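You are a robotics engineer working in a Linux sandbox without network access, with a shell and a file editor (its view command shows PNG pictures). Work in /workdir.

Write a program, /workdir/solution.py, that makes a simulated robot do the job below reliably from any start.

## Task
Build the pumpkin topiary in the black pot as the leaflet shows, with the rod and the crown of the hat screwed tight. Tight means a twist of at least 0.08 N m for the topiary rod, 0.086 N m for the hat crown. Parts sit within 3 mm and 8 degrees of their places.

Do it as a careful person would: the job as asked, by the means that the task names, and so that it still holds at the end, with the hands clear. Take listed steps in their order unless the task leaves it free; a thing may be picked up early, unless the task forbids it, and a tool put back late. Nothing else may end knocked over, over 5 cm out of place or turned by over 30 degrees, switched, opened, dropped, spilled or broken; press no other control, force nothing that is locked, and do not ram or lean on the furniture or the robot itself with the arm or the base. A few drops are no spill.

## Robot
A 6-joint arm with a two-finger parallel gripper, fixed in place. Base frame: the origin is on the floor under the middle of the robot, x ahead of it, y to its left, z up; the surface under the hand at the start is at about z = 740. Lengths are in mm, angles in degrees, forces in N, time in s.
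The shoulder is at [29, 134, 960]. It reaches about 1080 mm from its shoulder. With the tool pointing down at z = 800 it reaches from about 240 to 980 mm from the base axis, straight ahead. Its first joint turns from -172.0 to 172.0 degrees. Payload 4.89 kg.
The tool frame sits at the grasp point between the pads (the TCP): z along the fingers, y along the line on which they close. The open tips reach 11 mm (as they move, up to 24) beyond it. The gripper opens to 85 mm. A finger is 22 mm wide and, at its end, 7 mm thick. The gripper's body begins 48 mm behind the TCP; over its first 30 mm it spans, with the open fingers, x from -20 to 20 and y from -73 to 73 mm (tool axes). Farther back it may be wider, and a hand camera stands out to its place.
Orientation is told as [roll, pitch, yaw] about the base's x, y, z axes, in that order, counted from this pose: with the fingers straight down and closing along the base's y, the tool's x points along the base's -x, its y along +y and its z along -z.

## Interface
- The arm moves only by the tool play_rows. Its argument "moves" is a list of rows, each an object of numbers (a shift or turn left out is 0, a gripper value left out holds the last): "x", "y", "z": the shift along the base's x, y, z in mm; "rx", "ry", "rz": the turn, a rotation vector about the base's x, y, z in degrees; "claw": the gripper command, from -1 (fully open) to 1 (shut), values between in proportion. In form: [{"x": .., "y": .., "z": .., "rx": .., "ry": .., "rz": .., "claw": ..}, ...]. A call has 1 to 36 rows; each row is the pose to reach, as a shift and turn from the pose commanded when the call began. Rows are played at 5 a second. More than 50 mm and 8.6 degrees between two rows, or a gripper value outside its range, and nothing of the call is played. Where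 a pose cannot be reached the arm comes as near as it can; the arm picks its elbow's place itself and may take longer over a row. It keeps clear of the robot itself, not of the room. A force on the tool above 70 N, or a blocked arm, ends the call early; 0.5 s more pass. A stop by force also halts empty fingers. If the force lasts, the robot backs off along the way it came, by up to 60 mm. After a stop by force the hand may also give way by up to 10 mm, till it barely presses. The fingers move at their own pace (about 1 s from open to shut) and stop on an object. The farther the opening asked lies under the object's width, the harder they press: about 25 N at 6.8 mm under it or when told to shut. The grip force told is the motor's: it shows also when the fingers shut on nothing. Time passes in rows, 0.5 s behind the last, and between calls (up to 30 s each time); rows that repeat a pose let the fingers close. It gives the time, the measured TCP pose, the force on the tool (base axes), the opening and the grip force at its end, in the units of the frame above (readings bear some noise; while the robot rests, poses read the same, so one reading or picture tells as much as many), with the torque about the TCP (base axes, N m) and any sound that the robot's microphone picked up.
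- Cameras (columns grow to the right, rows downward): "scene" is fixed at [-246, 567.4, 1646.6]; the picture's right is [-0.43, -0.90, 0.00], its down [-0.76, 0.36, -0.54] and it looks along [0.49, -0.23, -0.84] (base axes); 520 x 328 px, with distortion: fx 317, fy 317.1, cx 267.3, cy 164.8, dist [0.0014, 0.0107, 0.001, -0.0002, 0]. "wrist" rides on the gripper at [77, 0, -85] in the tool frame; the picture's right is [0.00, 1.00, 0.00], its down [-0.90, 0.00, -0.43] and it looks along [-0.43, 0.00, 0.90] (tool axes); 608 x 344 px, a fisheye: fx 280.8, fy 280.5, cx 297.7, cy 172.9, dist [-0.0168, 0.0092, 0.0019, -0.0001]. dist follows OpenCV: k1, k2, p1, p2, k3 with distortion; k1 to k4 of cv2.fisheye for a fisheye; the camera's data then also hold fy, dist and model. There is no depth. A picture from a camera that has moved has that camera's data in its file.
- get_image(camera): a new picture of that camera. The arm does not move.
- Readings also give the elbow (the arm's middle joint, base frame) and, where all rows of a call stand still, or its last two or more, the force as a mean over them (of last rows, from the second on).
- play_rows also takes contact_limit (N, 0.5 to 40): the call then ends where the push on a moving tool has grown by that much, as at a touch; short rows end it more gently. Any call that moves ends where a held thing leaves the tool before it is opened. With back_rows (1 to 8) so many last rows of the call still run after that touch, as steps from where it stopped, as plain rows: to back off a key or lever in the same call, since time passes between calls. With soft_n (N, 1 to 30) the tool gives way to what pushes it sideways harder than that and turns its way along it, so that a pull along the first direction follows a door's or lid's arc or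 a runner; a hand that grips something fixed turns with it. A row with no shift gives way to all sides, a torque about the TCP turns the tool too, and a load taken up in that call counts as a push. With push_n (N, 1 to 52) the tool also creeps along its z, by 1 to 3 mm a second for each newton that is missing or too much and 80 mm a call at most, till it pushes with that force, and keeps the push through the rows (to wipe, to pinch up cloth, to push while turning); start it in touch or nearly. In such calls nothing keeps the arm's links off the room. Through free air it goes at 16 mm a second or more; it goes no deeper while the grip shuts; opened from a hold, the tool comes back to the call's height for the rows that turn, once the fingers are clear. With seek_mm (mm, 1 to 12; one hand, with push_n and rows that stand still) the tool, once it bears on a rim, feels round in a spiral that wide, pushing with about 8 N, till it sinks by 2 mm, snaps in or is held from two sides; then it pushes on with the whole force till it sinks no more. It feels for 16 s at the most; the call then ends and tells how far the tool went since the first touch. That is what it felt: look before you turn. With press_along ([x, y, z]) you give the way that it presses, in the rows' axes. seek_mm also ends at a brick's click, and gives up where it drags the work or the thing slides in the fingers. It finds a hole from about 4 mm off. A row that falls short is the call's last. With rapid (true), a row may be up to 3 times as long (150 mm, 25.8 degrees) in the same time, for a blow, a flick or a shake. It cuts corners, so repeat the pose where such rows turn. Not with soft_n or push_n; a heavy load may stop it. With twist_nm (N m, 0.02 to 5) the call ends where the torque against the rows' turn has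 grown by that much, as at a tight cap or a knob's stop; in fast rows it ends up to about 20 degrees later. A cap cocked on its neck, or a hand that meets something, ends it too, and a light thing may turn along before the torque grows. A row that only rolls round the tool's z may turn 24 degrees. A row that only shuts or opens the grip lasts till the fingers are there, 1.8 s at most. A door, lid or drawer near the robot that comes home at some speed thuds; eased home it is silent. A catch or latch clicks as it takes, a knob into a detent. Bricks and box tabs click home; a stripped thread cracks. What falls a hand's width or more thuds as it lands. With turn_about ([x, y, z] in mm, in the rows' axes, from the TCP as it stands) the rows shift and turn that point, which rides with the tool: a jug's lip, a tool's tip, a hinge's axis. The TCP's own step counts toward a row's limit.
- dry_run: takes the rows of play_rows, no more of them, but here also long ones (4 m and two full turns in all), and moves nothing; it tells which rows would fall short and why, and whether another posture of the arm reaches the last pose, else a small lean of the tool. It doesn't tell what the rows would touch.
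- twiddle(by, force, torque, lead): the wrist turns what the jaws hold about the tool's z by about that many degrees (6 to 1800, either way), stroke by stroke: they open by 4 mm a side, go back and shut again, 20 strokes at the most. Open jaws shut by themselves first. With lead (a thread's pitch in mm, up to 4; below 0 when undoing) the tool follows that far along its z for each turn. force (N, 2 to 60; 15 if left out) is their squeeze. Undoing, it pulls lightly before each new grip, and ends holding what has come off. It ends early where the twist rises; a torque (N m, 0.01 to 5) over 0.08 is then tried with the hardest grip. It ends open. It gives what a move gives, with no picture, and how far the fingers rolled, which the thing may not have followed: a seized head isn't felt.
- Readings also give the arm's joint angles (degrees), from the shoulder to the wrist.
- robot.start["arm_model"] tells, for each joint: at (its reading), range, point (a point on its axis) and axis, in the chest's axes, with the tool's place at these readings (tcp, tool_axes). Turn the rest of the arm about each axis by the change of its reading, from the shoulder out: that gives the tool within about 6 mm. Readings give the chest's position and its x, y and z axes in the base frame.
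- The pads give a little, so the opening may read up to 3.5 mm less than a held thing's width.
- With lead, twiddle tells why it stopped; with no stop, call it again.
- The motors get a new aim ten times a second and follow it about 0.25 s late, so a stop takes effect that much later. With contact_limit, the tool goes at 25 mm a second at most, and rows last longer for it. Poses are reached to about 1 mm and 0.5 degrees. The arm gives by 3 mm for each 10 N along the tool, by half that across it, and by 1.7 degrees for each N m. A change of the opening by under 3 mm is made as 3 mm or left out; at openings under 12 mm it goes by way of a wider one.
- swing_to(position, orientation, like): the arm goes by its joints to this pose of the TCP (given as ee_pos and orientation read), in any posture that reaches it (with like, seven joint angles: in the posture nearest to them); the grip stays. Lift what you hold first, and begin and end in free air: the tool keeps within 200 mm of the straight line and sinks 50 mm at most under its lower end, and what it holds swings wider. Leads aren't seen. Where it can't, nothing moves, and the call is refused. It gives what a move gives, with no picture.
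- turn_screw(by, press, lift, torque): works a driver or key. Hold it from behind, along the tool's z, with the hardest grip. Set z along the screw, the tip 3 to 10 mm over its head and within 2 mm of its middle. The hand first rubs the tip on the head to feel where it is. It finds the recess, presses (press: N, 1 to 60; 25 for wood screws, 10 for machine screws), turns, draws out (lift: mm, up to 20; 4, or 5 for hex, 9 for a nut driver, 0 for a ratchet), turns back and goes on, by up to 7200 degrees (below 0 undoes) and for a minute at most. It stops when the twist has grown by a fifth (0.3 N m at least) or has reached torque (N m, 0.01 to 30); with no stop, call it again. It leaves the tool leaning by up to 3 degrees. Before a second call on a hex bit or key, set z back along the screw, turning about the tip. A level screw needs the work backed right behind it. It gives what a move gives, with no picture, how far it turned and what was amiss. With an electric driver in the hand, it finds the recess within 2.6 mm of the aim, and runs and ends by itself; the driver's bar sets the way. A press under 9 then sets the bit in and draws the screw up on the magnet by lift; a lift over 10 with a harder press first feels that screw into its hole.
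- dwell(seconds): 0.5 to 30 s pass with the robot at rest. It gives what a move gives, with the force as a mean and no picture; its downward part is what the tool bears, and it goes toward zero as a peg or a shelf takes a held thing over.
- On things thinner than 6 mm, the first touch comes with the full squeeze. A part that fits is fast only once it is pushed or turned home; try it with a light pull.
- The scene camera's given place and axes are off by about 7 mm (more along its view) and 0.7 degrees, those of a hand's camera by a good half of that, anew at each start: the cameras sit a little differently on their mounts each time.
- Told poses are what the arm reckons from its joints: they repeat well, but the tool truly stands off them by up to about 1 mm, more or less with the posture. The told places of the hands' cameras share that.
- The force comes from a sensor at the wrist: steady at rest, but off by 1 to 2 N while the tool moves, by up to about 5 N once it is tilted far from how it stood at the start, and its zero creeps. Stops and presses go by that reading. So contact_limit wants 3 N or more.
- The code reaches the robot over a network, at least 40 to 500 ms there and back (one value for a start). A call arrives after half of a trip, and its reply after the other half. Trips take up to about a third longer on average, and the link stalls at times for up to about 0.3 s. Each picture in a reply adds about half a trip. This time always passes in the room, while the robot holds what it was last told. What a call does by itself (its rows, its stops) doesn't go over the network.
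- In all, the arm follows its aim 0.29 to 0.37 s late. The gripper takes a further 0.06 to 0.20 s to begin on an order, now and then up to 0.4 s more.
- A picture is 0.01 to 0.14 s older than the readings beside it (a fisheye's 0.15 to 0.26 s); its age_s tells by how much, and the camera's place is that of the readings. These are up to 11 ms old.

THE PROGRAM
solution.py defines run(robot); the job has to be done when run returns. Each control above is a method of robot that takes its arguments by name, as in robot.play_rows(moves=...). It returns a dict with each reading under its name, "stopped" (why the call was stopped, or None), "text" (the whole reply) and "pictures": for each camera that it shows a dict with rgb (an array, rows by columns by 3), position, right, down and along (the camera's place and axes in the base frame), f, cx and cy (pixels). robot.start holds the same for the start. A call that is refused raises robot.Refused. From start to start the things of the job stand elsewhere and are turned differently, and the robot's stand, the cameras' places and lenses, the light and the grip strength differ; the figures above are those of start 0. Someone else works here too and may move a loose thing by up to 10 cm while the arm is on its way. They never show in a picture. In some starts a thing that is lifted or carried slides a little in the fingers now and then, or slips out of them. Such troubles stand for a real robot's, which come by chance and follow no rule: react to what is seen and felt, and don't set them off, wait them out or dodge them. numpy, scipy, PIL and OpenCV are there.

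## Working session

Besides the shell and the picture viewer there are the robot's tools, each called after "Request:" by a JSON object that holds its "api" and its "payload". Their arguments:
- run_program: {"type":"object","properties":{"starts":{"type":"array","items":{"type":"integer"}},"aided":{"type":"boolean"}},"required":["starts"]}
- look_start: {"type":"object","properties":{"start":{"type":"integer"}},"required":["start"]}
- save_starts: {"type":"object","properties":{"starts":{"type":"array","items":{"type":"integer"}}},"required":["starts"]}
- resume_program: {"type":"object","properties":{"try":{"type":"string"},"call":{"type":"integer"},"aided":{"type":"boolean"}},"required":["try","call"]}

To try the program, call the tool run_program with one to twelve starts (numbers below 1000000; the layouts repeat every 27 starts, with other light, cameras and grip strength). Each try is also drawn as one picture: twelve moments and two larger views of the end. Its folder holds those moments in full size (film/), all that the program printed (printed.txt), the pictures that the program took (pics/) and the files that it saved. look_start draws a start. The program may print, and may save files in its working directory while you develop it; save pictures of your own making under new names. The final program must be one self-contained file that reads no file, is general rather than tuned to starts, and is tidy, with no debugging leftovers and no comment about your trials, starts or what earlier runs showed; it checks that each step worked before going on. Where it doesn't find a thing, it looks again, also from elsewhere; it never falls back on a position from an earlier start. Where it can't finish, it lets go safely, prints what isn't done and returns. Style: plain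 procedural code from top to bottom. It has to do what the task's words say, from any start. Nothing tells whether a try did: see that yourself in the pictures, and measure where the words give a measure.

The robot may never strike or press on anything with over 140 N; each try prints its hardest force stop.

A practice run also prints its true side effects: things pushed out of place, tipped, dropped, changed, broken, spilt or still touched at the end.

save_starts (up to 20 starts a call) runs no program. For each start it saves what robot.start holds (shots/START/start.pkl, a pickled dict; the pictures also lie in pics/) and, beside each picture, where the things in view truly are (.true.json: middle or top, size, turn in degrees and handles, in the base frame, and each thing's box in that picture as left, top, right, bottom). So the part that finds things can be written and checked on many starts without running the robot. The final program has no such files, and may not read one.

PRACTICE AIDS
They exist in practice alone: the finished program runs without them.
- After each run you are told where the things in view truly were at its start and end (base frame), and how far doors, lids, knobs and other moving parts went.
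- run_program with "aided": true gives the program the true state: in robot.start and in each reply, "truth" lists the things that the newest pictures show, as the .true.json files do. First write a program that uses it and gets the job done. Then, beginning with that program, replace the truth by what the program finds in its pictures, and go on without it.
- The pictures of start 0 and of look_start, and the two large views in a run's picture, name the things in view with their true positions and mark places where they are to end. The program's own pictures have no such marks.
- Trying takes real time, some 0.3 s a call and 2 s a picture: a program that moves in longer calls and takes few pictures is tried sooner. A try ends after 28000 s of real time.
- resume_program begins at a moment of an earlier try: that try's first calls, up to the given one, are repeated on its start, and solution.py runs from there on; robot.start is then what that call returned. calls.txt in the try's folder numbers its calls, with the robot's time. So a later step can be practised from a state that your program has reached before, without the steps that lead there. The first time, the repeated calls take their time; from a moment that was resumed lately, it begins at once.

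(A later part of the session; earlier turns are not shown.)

```bash
cd /workdir && cat dev/p3_find.py dev/p4_look.py
```

```text
# ---------------------------------------------------------------- colours on a plan of the table

def ramp(value, low, high):
    return np.clip((value - low) / (high - low), 0, 1)


COLOURS = {     # how much a pixel looks like each colour, from its tones relative to the table's grey
    'green': lambda red, yellow, light: ramp(red, -0.09, -0.16) * ramp(yellow, 0.1, 0.2),
    'orange': lambda red, yellow, light: ramp(red, 0.42, 0.55) * ramp(yellow, 0.5, 0.8),
    'yellow': lambda red, yellow, light: ramp(yellow, 0.6, 0.85) * ramp(red, 0, 0.1) * ramp(red, 0.55, 0.42),
    'purple': lambda red, yellow, light: ramp(yellow, -0.2, -0.4),
    'black': lambda red, yellow, light: ramp(light, -0.7, -1.1) * ramp(np.hypot(red, yellow), 0.45, 0.3),
    'white': lambda red, yellow, light: (ramp(red - 0.2 * yellow, 0.01, 0.03) * ramp(np.hypot(red, yellow), 0.22, 0.15)
                                         * ramp(light, -1.0, -0.7)),
    'wood': lambda red, yellow, light: (ramp(yellow, 0.12, 0.22) * ramp(yellow, 0.8, 0.6)
                                        * ramp(red, 0.05, 0.11) * ramp(red, 0.4, 0.3)),
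    'brown': lambda red, yellow, light: ramp(yellow - 0.5 * light, 0.2, 0.8) * ramp(yellow, 0.2, 0.3) * ramp(yellow, 0.9, 0.7),
}


def colour_map(view, colour):
    if colour not in view:
        view[colour] = COLOURS[colour](*(tone - np.float32(grey) for tone, grey in zip(view['tones'], state['grey'])))
    return view[colour]


def cover(image, view, points, value):
    """Paint the silhouette of some points into an image."""
    return cv2.fillConvexPoly(image, cv2.convexHull(project(view, points).round().astype(np.int32)), value)


def blank_out(views, known=(), leaflet=True):
    """Mark in each view the pixels that the fingers, the known things and the leaflet leave free."""
    bodies = []
    for thing in known:
        radius, length = SIZE[thing['kind']]
        bodies.append(thing['pos'] + solid((radius + 2, -length / 2), (radius + 2, length / 2))[0] @ frame_along(thing['axis']).T)
    if leaflet and state['leaflet'] is not None:
        x, y, yaw = state['leaflet']
        bodies.append([x, y, state['table']] + SHAPES['leaflet'][0][0] @ turn([0, 0, yaw]).T)
    for view in views:
        rows, columns = np.indices(view['rgb'].shape[:2])
        view['free'] = in_sight(view, np.dstack([columns, rows])).astype(np.float32)
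        for body in bodies:
            cover(view['free'], view, body, 0)


def level_grid(centre, half, cell):
    steps = cell * np.arange(-round(half / cell), round(half / cell) + 1)
    return np.dstack(np.meshgrid(centre[0] + steps, centre[1] + steps))


def plan_view(views, colour, grid, height):
    """The mean over the views of a colour at a height above the grid, and whether they see it."""
    points = np.dstack([grid, np.zeros(grid.shape[:2]) + height])
    total, seen = 0, 0
    for view in views:
        pixels = project(view, points)
        weight = sample(view['free'], pixels) * ramp(np.linalg.norm(points - view['position'], axis=2), 850, 550)
        total, seen = total + weight * sample(colour_map(view, colour), pixels), seen + weight
    return total / (seen + 0.3), seen / (seen + 0.3)


def contrast(inner, outer):
    return inner / inner.sum() - outer / outer.sum()


def spots(plan, grid, radius, count):
    """The places, with their scores, where a plan is most above its surroundings within a radius."""
    cell, reach = grid[0, 1, 0] - grid[0, 0, 0], 1.3 * radius + 12
    away = np.linalg.norm(level_grid((0, 0), reach, cell), axis=2)
    response = cv2.filter2D(plan, -1, contrast(away < 0.9 * radius, (away > 1.2 * radius + 3) & (away <= reach)))
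    found = []
    for _ in range(count):
        best = np.unravel_index(np.argmax(response), response.shape)
        found.append((grid[best], response[best]))
        response[np.linalg.norm(grid - grid[best], axis=2) < radius + 12] = -1
    return found


def best_place(layers, grid, yaws):
    """Where (x, y, yaw) patterns match plans best, and how well; a layer is a plan and its pattern(x, y)."""
    offsets, options = level_grid((0, 0), 260, grid[0, 1, 0] - grid[0, 0, 0]), []
    for yaw in yaws:
        x, y = np.moveaxis(in_frame(offsets, np.array([0, 0, yaw])), -1, 0)
        response = sum(cv2.filter2D(plan, -1, pattern(x, y), borderType=cv2.BORDER_CONSTANT) for plan, pattern in layers)
        best = np.unravel_index(np.argmax(response), response.shape)
        options.append((np.r_[grid[best], yaw], response[best]))
    return max(options, key=lambda option: option[1])


# ---------------------------------------------------------------- finding things

def fit_level(kind, place, height, views, slack, reaches):
    """Fit a board or the leaflet, given as (x, y, yaw); returns that and the share of the outline found."""
    pos, frame, share = fit(SHAPES[kind], np.r_[place[:2], state['table'] + height], turn([0, 0, place[2]]), views,
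                            [slack, slack, FIXED, FIXED, FIXED, slack / 3], reaches)
    return np.r_[pos[:2], bearing(frame[:, 0])], share


def set_topiary(pos, frame):
    things['pot'] = {'kind': 'pot', 'pos': pos, 'axis': UP, 'frame': frame}
    for thing in things.values():
        if 'seat' in thing:
            thing['pos'] = pos + frame @ thing['seat']


def find_pot(views):
    """Find the pot anywhere in the views by its green top. Returns whether it was there."""
    blank_out(views)
    grid = level_grid(np.mean([view['position'] for view in views], 0), 540, 6)
    plan = plan_view(views, 'green', grid, state['table'] + 2 * POT_TOP)[0]
    (spot, score), = spots(plan, grid, SIZE['pot'][0], 1)
    if score < 0.35:
        return False
    shape, slack = topiary_shape(), [15, 15, FIXED, FIXED, FIXED, 15]
    pos = fit(shape[:1], np.r_[spot, state['table'] + POT_TOP], np.eye(3), views, slack, (10, 6, 3))[0]
    near = bearing(things['pot']['frame'][:, 0]) if 'pot' in things else 0.0
    pos, frame, share = best_fit(fit(shape, pos, turn([0, 0, near + yaw]), views, slack, (4, 2, 2)) for yaw in range(-90, 90, 6))
    note('find_pot %.2f %.2f' % (score, share), pos)  #DEV
    set_topiary(pos, frame)
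    return True


def measure_grey(views):
    """Take the table round the pot as the neutral colour."""
    ring = things['pot']['pos'] + np.vstack([circle(radius, -POT_TOP) for radius in (85, 100, 115, 130)])
    pixels = [project(view, ring) for view in views]
    light = np.vstack([sample(view['rgb'], at[None])[0][in_sight(view, at)] for view, at in zip(views, pixels)])
    state['grey'] = np.median(tones(np.log(light)), axis=1)
    for view in views:
        for colour in COLOURS:
            view.pop(colour, None)


def find_leaflet(views):
    """The leaflet is a sloping sheet of white paper that faces the robot from beyond the pot."""
    pot, layers = things['pot']['pos'], []
    blank_out(views, things.values(), leaflet=False)
    grid = level_grid(pot + 300 * heading(bearing(pot - ARM_BASE)), 480, 8)
    for height in (0, 50, 110, 170):
        row = np.interp(height, LEAFLET_FACE[1:3, 2], LEAFLET_FACE[1:3, 1])
        plan, seen = plan_view(views, 'white', grid, state['table'] + height)

        def pattern(x, y, row=row, foot=height == 0):
            strip, within = (y > row) & (y < row + 17), np.abs(x) < LEAFLET_HALF[0]
            beside = strip & ~within & (np.abs(x) < LEAFLET_HALF[0] + 35)
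            return contrast(strip & within, beside | (foot & within & (y < row) & (y > row - 20)))
        layers.append((plan - 0.3 * seen, pattern))
    place, score = best_place(layers, grid, bearing(pot - ARM_BASE) - 90 + np.arange(-45, 46, 3))
    if score > 0.6:
        place, share = fit_level('leaflet', place, 0, views, 10, (8, 6, 4, 3))
        note('leaflet %.2f %.2f' % (score, share), place, dev_err('leaflet', place))  #DEV
        if share > state['leaflet share']:
            state['leaflet'], state['leaflet share'] = place, share


def find_boards(views, grid):
    """The two wooden boards; how well each height's outline fits tells the thick one from the thin one."""
    def pattern(x, y):
        beyond = np.maximum(np.abs(x) - BOARD_HALF[0], np.abs(y) - BOARD_HALF[1])
        return contrast((beyond < 0) & (beyond > -40), (beyond > 4) & (beyond < 24))
    blank_out(views, things.values())
    plan, state['boards'] = plan_view(views, 'wood', grid, state['table'] + 15)[0], []
    for _ in BOARD_HEIGHTS:
        place, score = best_place([(plan, pattern)], grid, range(0, 180, 4))
        plan[(np.abs(in_frame(grid, place)) < BOARD_HALF + 10).all(2)] = 0
        if score > 0.3:
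            height, place, share = best_fit((height, *fit_level('board', place, height, views, 8, (7, 5, 3, 2, 2)))
                                            for height in BOARD_HEIGHTS)
            state['boards'].append(np.r_[place, height])
            note('board %.2f %.2f' % (score, share), state['boards'][-1], dev_err('board', place))  #DEV


# How parts look: the radius of the spot that the first colour makes, and each colour's least share.
LOOKS = {'large': (29, {'orange': 0.6}), 'small': (21, {'purple': 0.6}), 'collar': (27, {'green': 0.6}),
         'brim': (28, {'black': 0.6}), 'crown': (14, {'black': 0.3, 'orange': 0.03}),
         'pick': (9, {'orange': 0.12, 'yellow': 0.08}), 'bead': (13, {'yellow': 0.45}),
         'medium': (25, {'white': 0.4}), 'rod': (7, {'brown': 0.3})}


def resting_poses(kind, spot):
    """The ways, as (middle, axis), in which a part may rest with its coloured spot at a place."""
    radius, length = SIZE[kind]
    floor = np.r_[spot[:2], support_under(spot)]
    if kind == 'rod':
        return [(floor + (length / 2 - ROD_SUNK) * UP, UP)]
    if kind == 'pick':
        lying = [direction(a, 104) for a in range(0, 360, 24)]
        return [(floor + 10 * UP, UP)] + [(floor + 8.8 * UP - 10 * axis, axis) for axis in lying]
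    if kind == 'crown':
        return [(floor + length / 2 * UP, UP)] + [(floor + 13 * UP, direction(a, 102)) for a in range(0, 360, 24)]
    leaning = [(22, 60)] if length < radius else [(24, 60), (48, 36), (72, 30), (92, 30)]
    middle = np.r_[spot[:2], state['table'] + 14] if length < radius else floor + radius * UP
    return [(floor + length / 2 * UP, UP)] + [(middle, direction(a, tilt)) for tilt, step in leaning for a in range(0, 360, step)]


def colour_match(kind, pos, frame, views):
    """How well the colours within a part's silhouette suit it (0 to 1)."""
    masks = [cover(np.zeros(view['rgb'].shape[:2], np.uint8), view, pos + SHAPES[kind][0][0] @ frame.T, 1) for view in views]
    area = max(1, sum(int(mask.sum()) for mask in masks))
    return min(min(1.0, sum((colour_map(view, colour) * mask).sum() for view, mask in zip(views, masks)) / area / least)
               for colour, least in LOOKS[kind][1].items())


def identify(kind, poses, views):
    """Starting from each of some poses, the part that explains the views best, with its score (0 to 1)."""
    middle = poses[0][0]
    views = sorted((view for view in views if in_sight(view, project(view, middle))),
                   key=lambda view: np.linalg.norm(view['position'] - middle))[:5]
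    if len(views) < 2:
        return None, 0.0
    slack = [6, 6, 4] + [1.5 if kind == 'rod' else 15] * 3
    rough = sorted((fit(SHAPES[kind], pos, frame_along(axis), views, slack, (6, 3)) for pos, axis in poses),
                   key=lambda result: -result[2])
    pos, frame, share = best_fit(fit(SHAPES[kind], pos, frame, views, slack, (4, 3, 2, 2)) for pos, frame, _ in rough[:4])
    axis = -frame[:, 2] if frame[2, 2] < 0 and kind in RINGS else frame[:, 2]
    return {'kind': kind, 'pos': pos, 'axis': axis}, share * colour_match(kind, pos, frame, views)


def fallen_rods(views, grid, count):
    """The thin brown lines in the space above the grid that look most like the rod, each as its two possible poses."""
    for view in views:
        view['thin'] = cv2.morphologyEx(colour_map(view, 'brown'), cv2.MORPH_TOPHAT, np.ones((21, 21)))
    steps = np.array([grid[0, 1, 0] - grid[0, 0, 0]] * 2 + [7.0])
    corner = np.r_[grid[0, 0], state['table'] + 7]
    space = np.dstack([plan_view(views, 'thin', grid, corner[2] + steps[2] * level)[0].T for level in range(18)])
    points = corner + steps * np.argwhere(np.ones(space.shape, bool))
    random = np.random.default_rng(0)
    for _ in range(count):
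        ends = points[np.argsort(space, axis=None)[-4000:]][random.integers(4000, size=(2, 200000))]
        span = np.linalg.norm(ends[0] - ends[1], axis=1)
        ends = ends[:, (span > 110) & (span < 175)]
        middles, axes = ends.mean(0), (ends[0] - ends[1]) / np.linalg.norm(ends[0] - ends[1], axis=1)[:, None]
        cells = (middles[:, None] + np.linspace(-84, 84, 22)[:, None] * axes[:, None] - corner) / steps
        scores = np.sqrt(map_coordinates(space, np.moveaxis(cells, -1, 0), order=1)).mean(1)
        if not len(scores):
            return
        middle, axis = middles[np.argmax(scores)], axes[np.argmax(scores)]
        yield [(middle + offset * axis, way * axis) for way in (1, -1) for offset in (0, 9, -9)]
        space[(np.linalg.norm(np.cross(points - middle, axis), axis=1) < 16).reshape(space.shape)] = 0


def candidates(kind, views, grid, count):
    """The likeliest parts of a kind on the grid, apart from all known things, best first with their scores."""
    radius, colour = LOOKS[kind][0], next(iter(LOOKS[kind][1]))
    like_pot = colour in ('green', 'black', 'brown')
    blank_out(views, [thing for name, thing in things.items() if name != 'pot' or like_pot])
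    rises = {'pick': [14], 'crown': [24], 'rod': [40, 70, 100, 130, 155]}.get(kind, [SIZE[kind][1] / 2 + 3])
    plan = np.mean([plan_view(views, colour, grid, support_under(grid) + rise)[0] for rise in rises], 0)
    found = [identify(kind, resting_poses(kind, spot), views) for spot, score in spots(plan, grid, radius, count) if score > 0.08]
    if kind == 'rod' and all(score < 0.5 for _, score in found):
        found += [identify(kind, poses, views) for poses in fallen_rods(views, grid, 2 * count)]
    return sorted((option for option in found if option[0] and is_apart(option[0])), key=lambda option: -option[1])


def is_apart(thing):
    return all(np.linalg.norm(thing['pos'] - other['pos']) > 18 for other in things.values())


def map_table(views):
    """Find the leaflet, the boards and the loose parts afresh, the plainest kinds first."""
    for name in [name for name, thing in things.items() if name != 'pot' and 'seat' not in thing]:
        del things[name]
    grid = level_grid(things['pot']['pos'], 620, 4)
    if state['leaflet share'] < 0.4:
        find_leaflet(views)
    find_boards(views, grid)
    for kind in LOOKS:
        names = [name for name, wanted, _ in STEPS if wanted == kind and name not in things]
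        found = candidates(kind, views, grid, len(names) + 2) if names else []
        names and note(kind, ['%.2f' % f[1] for f in found], [dev_err(kind, f[0]['pos']) for f in found[:len(names)]])  #DEV
        for thing, score in found:
            if names and score > 0.22 and is_apart(thing):
                things[names.pop(0)] = thing


# ---------------------------------------------------------------- looking round

def overlook(azimuth, lean, radius=600):
    """A picture of the table from high above."""
    travel(np.r_[ARM_BASE[:2], state['table'] + 360] + radius * heading(azimuth), hand(azimuth, lean))
    return snapshot()


def views_from(poses):
    """Pictures from those of the poses that the arm can get to."""
    views = []
    for p, R in poses:
        if route(state['aim'], (p, R), state['width'], state['load']):
            travel(p, R)
            views.append(snapshot())
    return views


def on_topiary():
    return ['pot'] + [name for name, thing in things.items() if 'seat' in thing]


def search_pot():
    """Look along the table, from where the hand is, till the pot is found."""
    start = bearing(state['p'] - ARM_BASE)
    for offset in (0, 35, -35, 70, -70):
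        if abs(start + offset) < 140 and find_pot([overlook(start + offset, 18)]):
            return
    raise Trouble('the pot is nowhere to be seen')


def calibrate(views, height_slack):
    """Correct the camera's mount, and the table's height, on the pot's top. Returns the share of it found."""
    pos, frame, share = fit(topiary_shape(), things['pot']['pos'], things['pot']['frame'], views,
                            [20, 20, height_slack, FIXED, FIXED, 20], (10, 8, 6, 4, 3, 2, 2), calibrate=True)
    note('calibrate %.2f' % share, state['mount'][0], '%.4f' % state['mount'][2], pos, dev_err('pot', pos))  #DEV
    state['table'] = pos[2] - POT_TOP
    set_topiary(pos, frame)
    return share


def survey(wanted=None):
    """Map the whole table, and look farther afield if the wanted part is not among what is found."""
    if 'pot' not in things:
        search_pot()
    middle = bearing(things['pot']['pos'] - ARM_BASE)
    sweep = middle + np.linspace(-50, 50, 5) * (1 if bearing(state['p'] - ARM_BASE) < middle else -1)
    views = [overlook(azimuth, 18) for azimuth in sweep] + [overlook(azimuth, -6) for azimuth in sweep[::-1]]
    if not (find_pot(views) or find_pot(views[5:])):
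        raise Trouble('the pot is nowhere to be seen')
    measure_grey(views)
    if not state['calibrated']:
        calibrate(views, FIXED)
    map_table(views)
    if wanted and wanted not in things:
        sweep = [azimuth for azimuth in middle + np.linspace(-75, 75, 7) if abs(azimuth) < 145]
        views += [overlook(azimuth, 0, 760) for azimuth in sweep] + [overlook(azimuth, 30, 560) for azimuth in sweep[::-1]]
        map_table(views)
    state['survey'] = views


def calibrate_closely():
    """Calibrate the camera on close views of the pot, from all round and at several slants."""
    top = things['pot']['pos'] + POT_TOP * UP
    azimuth = bearing(top - ARM_BASE)
    slanted = [hand(azimuth + 90, -30), hand(azimuth, 40), hand(azimuth - 90, -30)]
    views = views_from(viewpoints(top, 4, ['pot']) + [(top - R @ (CAMERA_AT + 190 * CAMERA_AXES[:, 2]), R) for R in slanted])
    before = state['mount'], state['table']
    if not find_pot(views) or calibrate(views, FIXED) < 0.55:
        state['mount'], state['table'] = before
        raise Trouble('the pot is not where it was')
    find_pot(views)
    unmoved = np.linalg.norm(things['pot']['pos'] + POT_TOP * UP - top) < 8
    both, height = views + state['survey'] * int(unmoved), state['table']
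    calibrate(both, 3.0)
    if abs(state['table'] - height) < 3:
        things['pot']['pos'][2] = height + POT_TOP
        calibrate(both, FIXED)
    state['calibrated'] = True
    map_table(state['survey'] + views)
    dev_dump()  #DEV


def measure_topiary():
    """Measure from all round where the topiary stands, following it if it was moved. Returns the views."""
    for _ in range(3):
        pot = things['pot']
        target = pot['pos'] + (160 if 'seat' in things.get('rod', {}) else POT_TOP) * UP
        views = views_from(viewpoints(target, 3, on_topiary()))
        pos, frame, share = fit(topiary_shape(), pot['pos'], pot['frame'], views,
                                [5, 5, FIXED, FIXED, FIXED, 5], (8, 5, 3, 2, 2))
        note('topiary %.2f' % share, len(views), pos - pot['pos'], dev_err('pot', pos))  #DEV
        if share > 0.4 and len(views) > 1:
            set_topiary(pos, frame)
            return views
        if not (views and find_pot(views)):
            search_pot()
    raise Trouble('the pot cannot be made out')


def is_seated(kind, seat, views):
    """Whether the views show a part of this kind in its seat."""
    place = things['pot']['pos'] + things['pot']['frame'] @ seat
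    dev_next(kind, seat, views)  #DEV
    pos, frame, share = fit(SHAPES[kind], place, np.eye(3), views, [1, 1, 3, 2, 2, FIXED], (5, 3, 2, 2))
    match = colour_match(kind, pos, frame, views)
    note('seated', kind, '%.2f %.2f' % (share, match), pos - place, tilt_of(frame[:, 2]), dev_err(kind, pos))  #DEV
    return share * match > (0.22 if kind in RINGS and kind != 'collar' else 0.33) and np.linalg.norm(pos - place) < 3


def settle(thing, views):
    """Refine a part's pose; one that stands flat on its support is made to do so exactly."""
    kind, pos, frame = thing['kind'], thing['pos'], frame_along(thing['axis'])
    pos, frame, _ = fit(SHAPES[kind], pos, frame, views, [3, 3, 3, 5, 5, 5], (3, 2, 2))
    flat = support_under(pos) + SIZE[kind][1] / 2 - {'pick': 20, 'rod': ROD_SUNK}.get(kind, 0)
    if tilt_of(frame[:, 2]) < 6 and abs(pos[2] - flat) < 2.5:
        pos, frame, _ = fit(SHAPES[kind], np.r_[pos[:2], flat], np.eye(3), views, [3, 3] + [FIXED] * 4, (3, 2, 2))
    thing.update(pos=pos, axis=frame[:, 2])


def locate(name):
    """Measure a loose part, and the board near it, from close by, following it if it was moved."""
    if name not in things:
        raise Trouble('the %s is nowhere to be seen' % name)
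    for least in (0.45, 0.36, 0.28):
        old = things[name]
        kind = old['kind']
        views = views_from(viewpoints(old['pos'] + (kind == 'rod') * 50 * old['axis'][2] * UP, 4, [name]))
        del things[name]
        poses = [(old['pos'], way * old['axis']) for way in (1, -1)] + resting_poses(kind, old['pos'])
        found = [identify(kind, poses, views)]
        if views and found[0][1] < 0.62:
            found += candidates(kind, views, level_grid(old['pos'], 130, 2), 2)
        thing, score = max(found, key=lambda option: option[1])
        things[name] = thing if score > 0.22 else old
        note('locate', name, len(views), [f[1] for f in found], thing and (tilt_of(thing['axis']), thing['pos'] - old['pos'], dev_err(kind, thing['pos'])))  #DEV
        if score < 0.22:
            break
        if score > least and np.linalg.norm(thing['pos'] - old['pos']) < 25:
            for board in state['boards']:
                if (np.abs(in_frame(thing['pos'], board)) < BOARD_HALF + 70).all():
                    place, share = fit_level('board', board[:3], board[3], views, 2, (4, 3, 2, 2))
                    board[:3] = place if share > 0.3 else board[:3]
            settle(thing, views)
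            return
    raise Trouble('the %s is not where it was' % name)
```

```bash
cd /workdir && sed -n 1,290p dev/p5_task.py
```

```text
# ---------------------------------------------------------------- planning grasps

# How parts are held: their width between the pads, and the stretch of their axis along which the pads touch.
HOLDS = {'rod': (14.0, 36, 52), 'crown': (32.0, -28, -16), 'pick': (22.6, -7, 1), 'collar': (56.0, -5, 5),
         'brim': (56.7, -4.5, 4.5), 'large': (59.8, -3, 3), 'medium': (52.0, -3, 3), 'small': (43.5, -3, 3),
         'bead': (27.0, -3, 3)}
STEM_HOLD = (7.0, -27, -23)
DROPS = {'pick': 6.0}
SCREW_GRIPS = {'rod': 46.0, 'crown': -24.0}     # where the finger tips are on a screwed part, above its middle
TIGHT = 0.115
HOVER, LIFT = 70.0, 42.0


def grips(kind, hold, lean, upright):
    """The ways to hold a part with its axis at a lean to the tool's, and how good each is (up to 1).

    A part that is to be set down upright may not be held with the fingers' ends far below its foot.
    """
    width, low, high = hold
    axis, tip, found = hand(0, lean).T @ UP, tip_reach(width), []
    foot = 10.0 if kind == 'pick' else SIZE[kind][1] / 2
    for side in (0,) if lean == 0 else (-8, -6, -3, 0, 3, 6, 8):
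        for depth in (1, 2.5, 4, 5.5, 7, 9, 11, 13):
            pos = np.array([side, 0, tip - depth]) - (low + high) / 2 * axis
            touch = pos + np.linspace(low, high, 9)[:, None] * axis
            quality = ramp(np.minimum(11 - np.abs(touch[:, 0]), tip - touch[:, 2]), 0, 8).mean()
            below = upright * max(0.0, ((pos - [[-11, 0, tip], [11, 0, tip]]) @ axis).max() - foot + 1)
            if quality > 0.2 and below < DROPS.get(kind, 3.0) - 1:
                found.append(({'kind': kind, 'pos': pos, 'axis': axis, 'lean': lean, 'width': width, 'upright': upright},
                              quality - 0.08 * below))
    return found


def finger_gaps(positions, R, width, skip):
    """For each of some places of the TCP, how near the fingers' ends come to anything."""
    balls = hand_balls(width)
    return distance(positions[:, None] + balls[balls[:, 3] == 0, :3] @ R.T, skip).min(1)


def side_grasps(name, hold, leans, upright):
    """Grasps across a part's axis, each as its score, the tool's pose, the opening and the part's pose in the hand."""
    thing, width, found = things[name], hold[0], []
    ends = [thing['axis'], -thing['axis']] if thing['kind'] in RINGS else [thing['axis']]
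    for lean in leans:
        options = grips(thing['kind'], hold, lean, upright)
        if not options:
            continue
        offsets, qualities = np.array([load['pos'] for load, _ in options]), np.array([quality for _, quality in options])
        for axis, around in itertools.product(ends, range(0, 360, 12)):
            across = turn(around * axis) @ unit(np.cross(UP, axis) + [1e-6, 0, 0])
            R = np.column_stack([np.cross(across, axis), across, axis]) @ hand(0, lean)
            slant, positions = tilt_of(-R[:, 2]), thing['pos'] - offsets @ R.T
            if slant > 62 or abs(across[2]) > 0.5 or not posture_ok(joints_for(positions[0], R)):
                continue
            shut = finger_gaps(positions, R, width, [name])
            for spare, aside, penalty in [(14, 0, 0), (7, 0, 0.3)] + [(14, 5.5, 0.6), (14, -5.5, 0.6)] * (not upright):
                gaps = np.minimum(shut, finger_gaps(positions + aside * across, R, width + spare, [name]))
                scores = np.where(gaps > 0.8, qualities + 0.1 * np.minimum(gaps, 3), -9) - penalty
                best = np.argmax(scores)
                if scores[best] > -5:
                    found.append((scores[best] - (slant / 90) ** 2 - (min(abs(lean), 64) / 130) ** 2 - 0.5 * abs(across[2]),
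                                  positions[best] + aside * across, R, width + spare, options[best][0]))
    return found


def end_grasps(name):
    """Grasps from end to end of a part that lies on its side; a pick's point is barely above what it lies on."""
    thing, found = things[name], []
    kind, length = thing['kind'], SIZE[thing['kind']][1]
    if length > 70 or abs(thing['axis'][2]) > 0.35:
        return found
    for swing, skew, side in itertools.product((90, -90), (0, 5, -5, 10, -10) if kind == 'pick' else (0,), range(-8, 9, 2)):
        R = hand(bearing(thing['axis']) + swing + skew)
        width, across = length * abs(thing['axis'] @ R[:, 1]), abs(side) + length / 2 * abs(thing['axis'] @ R[:, 0])
        height = support_under(thing['pos']) + 0.9 if kind == 'pick' else thing['pos'][2] - 11
        p = np.r_[thing['pos'][:2], height + tip_reach(width)] + side * R[:, 0]
        load = {'kind': kind, 'pos': R.T @ (thing['pos'] - p), 'axis': R.T @ thing['axis'], 'width': width, 'upright': False}
        if across < 9.5:
            found.append((min(finger_gaps(p[None] + 4 * UP, R, width + 10, [name])[0], 4) - across / 3, p, R, width + 10, load))
    return found


def reachable(name, grasps):
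    """Those of the grasps, best first, that the hand can come straight down to and that have not failed before."""
    for _, p, R, opening, load in sorted(grasps, key=lambda grasp: -grasp[0]):
        if any(np.linalg.norm(p - place) < 6 and abs(R[:, 1] @ axes[:, 1]) > 0.97 for place, axes in state['blocked']):
            continue
        gaps = clearances([(p + height * UP, R) for height in (0, 10, 25, 40, 55, HOVER)], opening, skip=[name])
        if gaps[0] > 0.8 and gaps[1:].min() > 1.5 and clearances([(p + HOVER * UP, R)], FULL_OPEN)[0] > 3:
            yield p, R, opening, load


def way_in(kind):
    """How far above its seat a part meets the hole or the rod's end, and how far above its seat it may be let go."""
    if kind in RINGS:
        stacked = sum(SIZE[t['kind']][1] for t in things.values() if 'seat' in t and t['kind'] in RINGS)
        return ROD_SEAT + SIZE['rod'][1] / 2 - POT_TOP - stacked, 3.0
    return {'pick': (20.0, 6.0), 'rod': (9.0, 0.0), 'crown': (8.0, 2.5)}[kind]


def placings(load, place, rise, drop, least):
    """The tool poses, best first, that set a held part upright at a place, coming down from a rise above it."""
    support = [name for name in on_topiary() if things[name]['kind'] not in ('rod', 'pick')]
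    poses = [(place - R @ load['pos'], R) for R in (hand(yaw, load['lean']) for yaw in range(0, 360, 8))]
    lowest, found = clearances([(p + drop * UP, R) for p, R in poses], load['width']), []
    for (p, R), low in zip(poses, lowest):
        if low > least - 4:
            path = [(p + height * UP, R) for height in np.linspace(1, rise + 30, 8)]
            gap = min(clearances(path, load['width'] + spare, skip=support).min() for spare in (0, 10))
            if gap > least:
                q = joints_for(p, R)
                strain = abs(q[4] - 90) + max(0, abs(q[3] - 95) - 60)
                found.append((min(gap, 9) - strain / 15 - effort(p, R) / 80, p, R))
    return [option[1:] for option in sorted(found, key=lambda option: -option[0])]


def room_to_turn(p, R, load):
    """How many steps of 7.5 degrees, 40 at the most, the hand can turn a held part clockwise on its thread."""
    centre, swings = p + R @ load['pos'], [turn([0, 0, -15 * step]) for step in range(1, 21)]
    gaps = clearances([(centre + swing @ (p - centre), swing @ R) for swing in swings], load['width'] + 10, skip=['rod'])
    return 2 * int(np.cumprod(gaps > 3).sum())


def seatings(load, seat, least):
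    """The tool poses, best first, that bring a held part to its seat; for a screwed one with room to turn."""
    place = things['pot']['pos'] + things['pot']['frame'] @ seat
    rise, drop = way_in(load['kind'])
    options = placings(load, place, rise, drop, least)
    if load['kind'] not in SCREWED:
        return options
    rooms = [room_to_turn(p + rise * UP, R, load) for p, R in options]
    return [options[i] for i in np.argsort(np.negative(rooms), kind='stable') if rooms[i] >= 14]


def direct_grasp(name, seat):
    """The best grasp that lets a part go straight to its seat, or None."""
    thing, seats = things[name], {}
    lean = {'crown': 0, 'rod': 88}.get(thing['kind'], 64)
    grasps = side_grasps(name, HOLDS[thing['kind']], range(-lean, lean + 1, 4), True)
    for p, R, opening, load in reachable(name, grasps):
        if route(state['aim'], (p + HOVER * UP, R), FULL_OPEN, None):
            del things[name]
            if id(load) not in seats:
                seats[id(load)] = seatings(load, seat, 3.5)
            ends = [(end + (way_in(thing['kind'])[0] + 20) * UP, axes) for end, axes in seats[id(load)][:6]]
            ways = sum(route((p + LIFT * UP, R), end, load['width'], load) is not None for end in ends)
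            things[name] = thing
            if ways > 1:
                return p, R, opening, load
    return None


def any_grasp(name):
    """A grasp that at least lets a part be set down elsewhere, upright if it can be."""
    kind = things[name]['kind']
    if kind == 'pick':
        choices = [side_grasps(name, hold, range(-120, 121, 8), False) for hold in (HOLDS[kind], STEM_HOLD)]
    else:
        choices = [side_grasps(name, HOLDS[kind], range(-64, 65, 4), True), side_grasps(name, HOLDS[kind], range(-120, 121, 8), False)]
    for p, R, opening, load in itertools.chain(*(reachable(name, grasps) for grasps in choices + [end_grasps(name)])):
        if route(state['aim'], (p + HOVER * UP, R), FULL_OPEN, None):
            return p, R, opening, load
    raise Trouble('the fingers cannot get at the %s' % name)


# ---------------------------------------------------------------- taking and putting down

def holds_part():
    return state['load'] is not None and state['reply']['grip_force'] > 5 and abs(state['width'] - state['load']['width']) < 4


def check_hold(view):
    """Look how the held part lies in the fingers, and follow it if it has slid. Returns the share of it that was found."""
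    load, p, R = state['load'], state['p'], state['R']
    pos, frame, shape = p + R @ load['pos'], frame_along(R @ load['axis']), SHAPES[load['kind']]
    unmoved = fit(shape, pos, frame, [view], [1, 0.7, 1, 0.3, 0.3, 0.3], (5, 3, 2), basis=R)[2]
    pivot, fits = p + (tip_reach(load['width']) - 8) * R[:, 2], []
    for angle, sink in itertools.product((0, -8, 8, -16, 16), (0, 5, 11, 18, 26)):
        swing = turn(angle * R[:, 1])
        fits.append(fit(shape, pivot + swing @ (pos - pivot - sink * UP), swing @ frame, [view],
                        [3, 1, 3, 1, 4, 1], (8, 5, 3, 2), basis=R))
    seen, turned, share = best_fit(fits)
    moved, swung = R.T @ (seen - pos), turn_between(frame, turned) @ R[:, 1]
    note('in hand', load['kind'], '%.2f %.2f' % (unmoved, share), moved, '%.1f' % swung, 'lean %.0f w%.1f' % (load['lean'], state['width']), dev_hand(load['kind'], pos, R))  #DEV
    if share < max(0.5, unmoved + 0.22):
        return unmoved
    load['pos'], load['lean'] = load['pos'] + moved * [1, 0, 1], load['lean'] - swung
    load['axis'] = hand(0, load['lean']).T @ UP
    note('SLID', load['lean'], load['axis'], R.T @ turned[:, 2])  #DEV
    return share


def take(name, grasp):
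    """Check from above that the part is still there, grasp it and lift it."""
    p, R, opening, load = grasp
    thing, kind = things[name], load['kind']
    travel(p + HOVER * UP, R)
    view = snapshot()
    pos, frame, share = fit(SHAPES[kind], thing['pos'], frame_along(thing['axis']), [view], [2, 2, 2, 1, 1, 1], (5, 3, 2))
    match = colour_match(kind, pos, frame, [view])
    note('hover %.2f %.2f' % (share, match), pos - thing['pos'], 'lean', load.get('lean'), 'slant %.0f' % tilt_of(-R[:, 2]), load['pos'], opening)  #DEV
    if share * match < 0.15 or np.linalg.norm(pos - thing['pos']) > 3.5:
        raise Trouble('the %s is not where it was' % name)
    set_jaws(opening)
    if go(p, R, step=5, settle=2, contact_limit=7) and np.linalg.norm(state['p'] - p) > 3:
        state['blocked'].append((p, R))
        note('met at', R.T @ (state['p'] - p), state['reply']['contact_force'])  #DEV
        raise Trouble('the fingers met something beside the %s' % name)
    set_jaws(0)
    state['load'] = dict(load, pos=state['R'].T @ (thing['pos'] - state['p']) * [1, 0, 1], name=name, taken=state['R'], fresh=True)
    note('grip', state['width'], state['reply']['grip_force'], state['R'].T @ (thing['pos'] - state['p']) - load['pos'], state['reply']['contact_force'])  #DEV
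    if not holds_part():
        state['load'] = None
        raise Trouble('the fingers missed the %s' % name)
    del things[name]
    shift(LIFT * UP, step=7)


def let_go(rise):
    """Open the fingers a little and draw them straight up."""
    set_jaws(min(state['width'] + 10, FULL_OPEN))
    state['load'] = None
    shift(15 * UP, step=6, settle=0)
    shift(rise * UP)
    set_jaws(FULL_OPEN)


def carry_to(options, rise):
    """Carry the held part to a rise above the first of some tool poses to which there is a way."""
    for p, R in options:
        if route(state['aim'], (p + rise * UP, R), state['width'], state['load']):
            travel(p + rise * UP, R)
            return p, R
    raise Trouble('no clear way with the %s' % state['load']['name'])


def free_spots():
    """Level places between the pot and the boards' corners with the most room round them, best first."""
    corners = [np.r_[board[:2], 0] + turn([0, 0, board[2]]) @ np.r_[(BOARD_HALF - 30) * signs, 0]
               for board in state['boards'] for signs in itertools.product((1, -1), repeat=2)]
    hull = cv2.convexHull(np.array(corners + [things['pot']['pos']], np.float32)[:, :2].copy())
    options, chosen = [], []
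    for xy in level_grid(things['pot']['pos'], 500, 15).reshape(-1, 2):
        if cv2.pointPolygonTest(hull, tuple(xy), False) > 0 and 400 < np.linalg.norm(xy - ARM_BASE[:2]) < 780:
            floor = np.r_[xy, support_under(xy)]
            room = min(np.linalg.norm(t['pos'][:2] - xy) - max(SIZE[t['kind']][0], 30) for t in things.values())
            if room > 35 and (support_under(floor + circle(42, 0, count=12)) == floor[2]).all():
                options.append((min(room, 110) - np.linalg.norm(xy - state['p'][:2]) / 15, floor))
    for _, floor in sorted(options, key=lambda option: -option[0]):
        if all(np.linalg.norm(floor - other) > 50 for other in chosen):
            chosen.append(floor)
    return chosen


def layings(load):
    """Tool poses that set a held part down on a free spot, each with the pose in which the part will then rest.

    It is set upright if it can stand so, else laid down: as it was taken or, if it stood, leaning far over.
    """
    axes, radius = load['taken'], SIZE[load['kind']][0]
    if load['upright'] and load['kind'] not in ('pick', 'rod'):
        axes = hand(0, load['lean'])
    elif load['kind'] in ('pick', 'rod') and (axes @ load['axis'])[2] > 0.5:
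        axes = hand(0, load['lean'] + (68 if load['lean'] <= 0 else -68))
    axis = axes @ load['axis']
    foot = min((points @ frame_along(axis)[2]).min() for points, _ in SHAPES[load['kind']])
    for floor in free_spots()[:8]:
        inward = bearing(ARM_BASE - floor) - bearing(axis if abs(axis[2]) < 0.7 else axes[:, 0])
        for offset in (0, 35, -35, 70, -70, 110, -110, 180):
            R = turn([0, 0, inward + offset]) @ axes
            p = floor + (3 - foot) * UP - R @ load['pos']
            lying = R @ load['axis'] if load['kind'] != 'rod' else heading(bearing(R @ load['axis']))
            bed = floor + (radius + 12) * UP + np.linspace(-0.55, 0.55, 12)[:, None] * SIZE[load['kind']][1] * lying * [1, 1, 0]
            if (clearances([(p, R)], min(load['width'] + 10, FULL_OPEN))[0] > 0.5 and distance(bed).min() > radius + 11
                    and route(state['aim'], (p + 45 * UP, R), state['width'], load)):
                yield p, R, {'kind': load['kind'], 'pos': floor + (radius if load['kind'] == 'rod' else -foot) * UP, 'axis': lying}


def set_aside():
    """Put the held part down, if possible where it can then be taken straight to its seat."""
    name, options = state['load']['name'], []
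    for p, R, resting in itertools.islice(layings(state['load']), 30):
        things[name] = resting
        options.append((direct_grasp(name, SEATS[name]) is not None, p, R, resting))
        del things[name]
        if options[-1][0]:
            break
    if not options:
```

```bash
cd /workdir && sed -n 290,560p dev/p5_task.py
```

```text
    if not options:
        raise Trouble('no place to put down the %s' % name)
    _, p, R, resting = max(options, key=lambda option: option[0])
    travel(p + 45 * UP, R)
    go(p - 12 * UP, step=3, contact_limit=4)
    let_go(60)
    things[name] = resting


# ---------------------------------------------------------------- putting parts on

# How far off the middle a part may be, how deep it then gets, how far off it still slips in, and the push for that.
ENTRY = {'ring': ([0, 3.8, 4.3], [17.3, 12.4, 0], 1.0, 4), 'pick': ([0, 2.2, 3.0], [4.6, 2.5, 0], 2.2, 10)}


def feel_in(entry, p, R, rise):
    """Feel a held part into its hole, or onto the rod; they should meet at a rise above the tool's last pose.

    Each touch tells by its depth how far off the middle it was; the next try goes to the likeliest middle.
    Returns how much lower than thought the part hangs in the fingers.
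    """
    misses, depths, catch, push = ENTRY[entry]
    top, through, early = p + rise * UP, min(depths[0] + 1.8, rise - 1.5), 0.0
    grid, sags = level_grid((0, 0), 9, 0.25), np.arange(-10, 10.1, 0.25)
    belief = (1 + (grid ** 2).sum(2) / 4)[..., None] ** -2.0 * (1 + sags ** 2 / 3) ** -1.5
    for _ in range(16):
        chance = cv2.GaussianBlur(belief.sum(2), (0, 0), 2.5 * catch)
        aim = top + np.r_[grid[np.unravel_index(np.argmax(chance), chance.shape)], early]
        go(aim + 7 * UP, R, step=8, settle=2)
        go(aim - (through + 3) * UP, step=2.2, settle=0, contact_limit=push)
        depth = top[2] - state['p'][2]
        if depth + early > through:
            note('in at', state['p'] - top)  #DEV
            return early
        note('touch', aim - top, state['p'] - top, state['reply']['contact_force'])  #DEV
        miss = np.linalg.norm(grid - (state['p'] - top)[:2], axis=2)[..., None]
        error = depth - np.interp(miss, misses, depths) - sags
        belief *= (0.03 + ramp(miss, catch - 0.5, catch + 0.4)) * (0.03 + np.exp(-(error / 0.8) ** 2))
        early = max(early, -depth)
        go(np.r_[state['aim'][0][:2], top[2] + early + 7], step=8, settle=0)
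    raise Trouble('the %s does not find its way in' % state['load']['name'])


def slide_home(height, drop):
    """Lower the held part till it bears with the TCP near a height, giving way to the side where it jams."""
    for tries in range(8):
        if not go(np.r_[state['aim'][0][:2], height - 12], step=5, contact_limit=7):
            raise Trouble('the %s meets no seat' % state['load']['name'])
        note('slid to %.1f' % (state['p'][2] - height), state['reply']['contact_force'])  #DEV
        if state['p'][2] < height + drop + 2 + tries:
            return
        pressed = np.array(state['reply']['contact_force'])
        shift(3 * UP)
        side = (pressed - state['reply']['contact_force']) * [1, 1, 0]
        shift(side / max(np.linalg.norm(side), 1.0) + UP)
    raise Trouble('the %s jams on its way down' % state['load']['name'])


def twist(centre, step, rows, **limits):
    """Turn the hand clockwise about a centre, pressing enough to keep the pot still. True if a limit ended it."""
    p, R = state['aim']
    swings = [turn([0, 0, -step * max(0, row)]) for row in range(-1, rows + 1)]
    return play([(centre + swing @ (p - centre), swing @ R) for swing in swings],
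                push_n=6, press_along=[0, 0, -1], **limits)


def start_thread(p, R):
    """Press the held part lightly onto its thread and turn it till a light pull no longer lifts it."""
    rows = room_to_turn(p, R, state['load'])
    for offset in [np.zeros(3)] + [4 * heading(angle) for angle in range(0, 360, 72)]:
        travel(p + offset + 16 * UP, R)
        touched = go(p + offset - 12 * UP, step=2, contact_limit=4)
        note('thread touch', touched, rows, state['p'] - p)  #DEV
        if not touched or state['p'][2] > p[2] + 10:
            break
        for _ in range(2):
            twist(things['pot']['pos'] + offset, 7.5, rows // 2)
        note('turned', state['p'] - p, state['reply']['contact_force'])  #DEV
        if shift(8 * UP, step=1.5, contact_limit=4):
            note('holds', state['p'] - p, state['reply']['contact_force'])  #DEV
            return
    raise Trouble('the thread of the %s does not take' % state['load']['name'])


def grip_anew(p, width):
    """Open the fingers, wind the wrist back and grip the screwed part again."""
    set_jaws(width + 12)
    go(p)
    R = state['aim'][1]
    back = joints_for(p, R)[5] + 150
    level = hand(bearing(-R[:, 0]))
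    play([(p, turn([0, 0, back * f]) @ level) for f in np.r_[np.linspace(0, 1, 16), 1, 1]])
    set_jaws(0)
    if abs(state['width'] - width) > 4:
        raise Trouble('the fingers do not find the part that is to be screwed')


def screw_tight(name):
    """Turn a part whose thread has taken, grip by grip, till the twist at the wrist passes TIGHT."""
    thing = things[name]
    width, foot = HOLDS[thing['kind']][0], SCREW_GRIPS[thing['kind']]
    p = thing['pos'] + (foot + tip_reach(width)) * UP
    if np.linalg.norm(state['p'] - p) > 25:
        yaws = sorted(range(0, 360, 30), key=lambda yaw: not posture_ok(joints_for(p + HOVER * UP, hand(yaw))))
        travel(p + HOVER * UP, hand(yaws[0]))
        if go(p, step=5, contact_limit=7):
            raise Trouble('the fingers met something beside the %s' % name)
    for _ in range(14):
        grip_anew(p, width)
        bears = twist(p, 7.5, 20, twist_nm=0.05) or twist(p, 7.5, 20, twist_nm=0.05)
        note('stroke', bears, state['p'] - p, state['reply']['joint angles'][-1], state['reply']['wrist_torque'][2], dev_screw(name))  #DEV
        if bears:
            grip_anew(p, width)
            if twist(p, 1.5, 20, twist_nm=TIGHT):
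                note('tight', state['reply']['joint angles'][-1], state['reply']['wrist_torque'][2], dev_screw(name))  #DEV
                twist(p, 1.5, 3)
                note('nudged', state['reply']['joint angles'][-1], state['reply']['wrist_torque'][2], dev_screw(name))  #DEV
                thing['tight'] = True
                let_go(70)
                return
    raise Trouble('the %s does not get tight' % name)


def pot_is_there(view):
    """Whether a view over the held part leaves no doubt that the topiary stands where it stood."""
    pot, load = things['pot'], state['load']
    hidden = cover(np.zeros(view['rgb'].shape[:2], np.uint8), view, state['p'] + state['R'] @ load['pos']
                   + SHAPES[load['kind']][0][0] @ frame_along(state['R'] @ load['axis']).T, 1)
    view = dict(view, hidden=cv2.dilate(hidden, np.ones((9, 9))))
    if len(outline(topiary_shape(), pot['pos'], pot['frame'], view)[0]) < 30:
        return True
    pos, _, share = fit(topiary_shape(), pot['pos'], pot['frame'], [view], [2, 2, FIXED, FIXED, FIXED, 2], (6, 4, 2))
    note('over pot %.2f' % share, pos - pot['pos'], len(outline(topiary_shape(), pot['pos'], pot['frame'], view)[0]))  #DEV
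    return share > 0.25 and np.linalg.norm(pos - pot['pos']) < 4


def put_on(seat, wary):
    """Carry the held part to the topiary and bring it to its seat; if wary, only when it is seen to be held well."""
    load = state['load']
    kind, name = load['kind'], load['name']
    rise, drop = way_in(kind)
    p, R = carry_to(seatings(load, seat, 1.0), rise + 20)
    view, held = snapshot(), load['pos']
    if check_hold(view) < (0.4 if kind == 'rod' else 0.2) and wary:
        raise Trouble('the %s has shifted in the fingers' % name)
    if not pot_is_there(view):
        measure_topiary()
        held = None
    if load['pos'] is not held:
        p, R = carry_to(seatings(load, seat, 1.0), rise + 20)
    if kind in SCREWED:
        start_thread(p + rise * UP, R)
        state['load'] = None
        things[name] = {'kind': kind, 'pos': things['pot']['pos'] + seat, 'axis': UP, 'seat': seat}
        if abs(load['lean']) > 5:
            let_go(70)
    else:
        slide_home(p[2] + feel_in('pick' if kind == 'pick' else 'ring', p, R, rise), drop)
        let_go(rise + 30)


# ---------------------------------------------------------------- the job

def draw_up():
    """Draw the hand straight up, clear of everything; a held part that does not come along is let go."""
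    p, R = state['aim']
    for height in state['table'] + np.array([345, 300, 220, 150, 90]):
        if height > p[2] and posture_ok(joints_for(np.r_[p[:2], height], R), leeway=2):
            near_pot = np.linalg.norm((p - things['pot']['pos'])[:2]) < 90 if 'pot' in things else False
            if state['load'] and not near_pot:
                return
            if state['load'] and go(np.r_[p[:2], height], step=5, contact_limit=4):
                let_go(1)
            go(np.r_[p[:2], height], step=10)
            return


def recover():
    """After a trouble, get the hand clear and empty."""
    take_readings(state['robot'].dwell(seconds=1))
    if not holds_part():
        state['load'] = None
        set_jaws(min(max(state['width'], FULL_OPEN * (1 - state['claw']) / 2) + 10, FULL_OPEN))
    draw_up()
    if state['load'] and state['load'].pop('fresh', False):
        set_aside()
    elif state['load']:
        go(np.r_[state['p'][:2], state['table']], step=5, contact_limit=4)
        let_go(60)
        draw_up()
    set_jaws(FULL_OPEN)


def fetch(name, seat):
    """Take a part in a grasp that lets it go to its seat, if need be after setting it down elsewhere."""
    for _ in range(3):
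        locate(name)
        grasp = direct_grasp(name, seat)
        take(name, grasp or any_grasp(name))
        if grasp:
            return
        set_aside()
    raise Trouble('the %s offers no good grasp' % name)


def confirm(name, kind, seat):
    """Look whether a part is in its seat, and if so count it to the topiary."""
    if not is_seated(kind, seat, measure_topiary()):
        return False
    things[name] = dict(things.get(name, {}), kind=kind, axis=UP, seat=np.array(seat, float))
    set_topiary(things['pot']['pos'], things['pot']['frame'])
    return True


def do_step(name, kind, seat, attempt):
    """One attempt at a step of the leaflet; after a failed one, nothing that was seen before is relied on."""
    afresh = attempt > 0 or not state['calibrated']
    if afresh and state['brought'] == name and kind not in SCREWED and confirm(name, kind, seat):
        return
    if afresh:
        survey(name)
        if not state['calibrated']:
            calibrate_closely()
    if 'seat' not in things.get(name, {}):
        fetch(name, seat)
        state['brought'] = name
        put_on(SEATS[name], wary=attempt < 2)
    elif afresh:
        measure_topiary()
    if kind in SCREWED:
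        screw_tight(name)
    if not confirm(name, kind, seat):
        raise Trouble('the %s is not in its seat' % name)


def give_up():
    """Put down what is held and get the hand clear, as far as that can be done."""
    for _ in range(3):
        try:
            return recover()
        except (Trouble, state['robot'].Refused) as trouble:
            print('While letting go:', trouble)


def run(robot):
    things.clear()
    state.update({'robot': robot, 'claw': -1.0, 'load': None, 'table': 740.0, 'boards': [], 'leaflet': None,
                  'leaflet share': 0.0, 'calibrated': False, 'brought': None, 'blocked': [],
                  'mount': (np.zeros(3), np.eye(3), 1.0), 'grey': np.array([0.0, 0.08, 4.9])})
    take_readings(robot.start)
    go(np.r_[state['p'][:2], state['table'] + 360])
    for number, (name, kind, seat) in enumerate(STEPS):
        for attempt in range(7):
            try:
                if attempt:
                    recover()
                do_step(name, kind, seat, attempt)
                note('DONE', name)  #DEV
                break
            except (Trouble, robot.Refused) as trouble:
                note('TROUBLE', str(trouble))  #DEV
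        else:
            give_up()
            print('Not done: ' + ', '.join(step[0] for step in STEPS[number:]))
            return
    draw_up()
    print('The topiary is built.')
```

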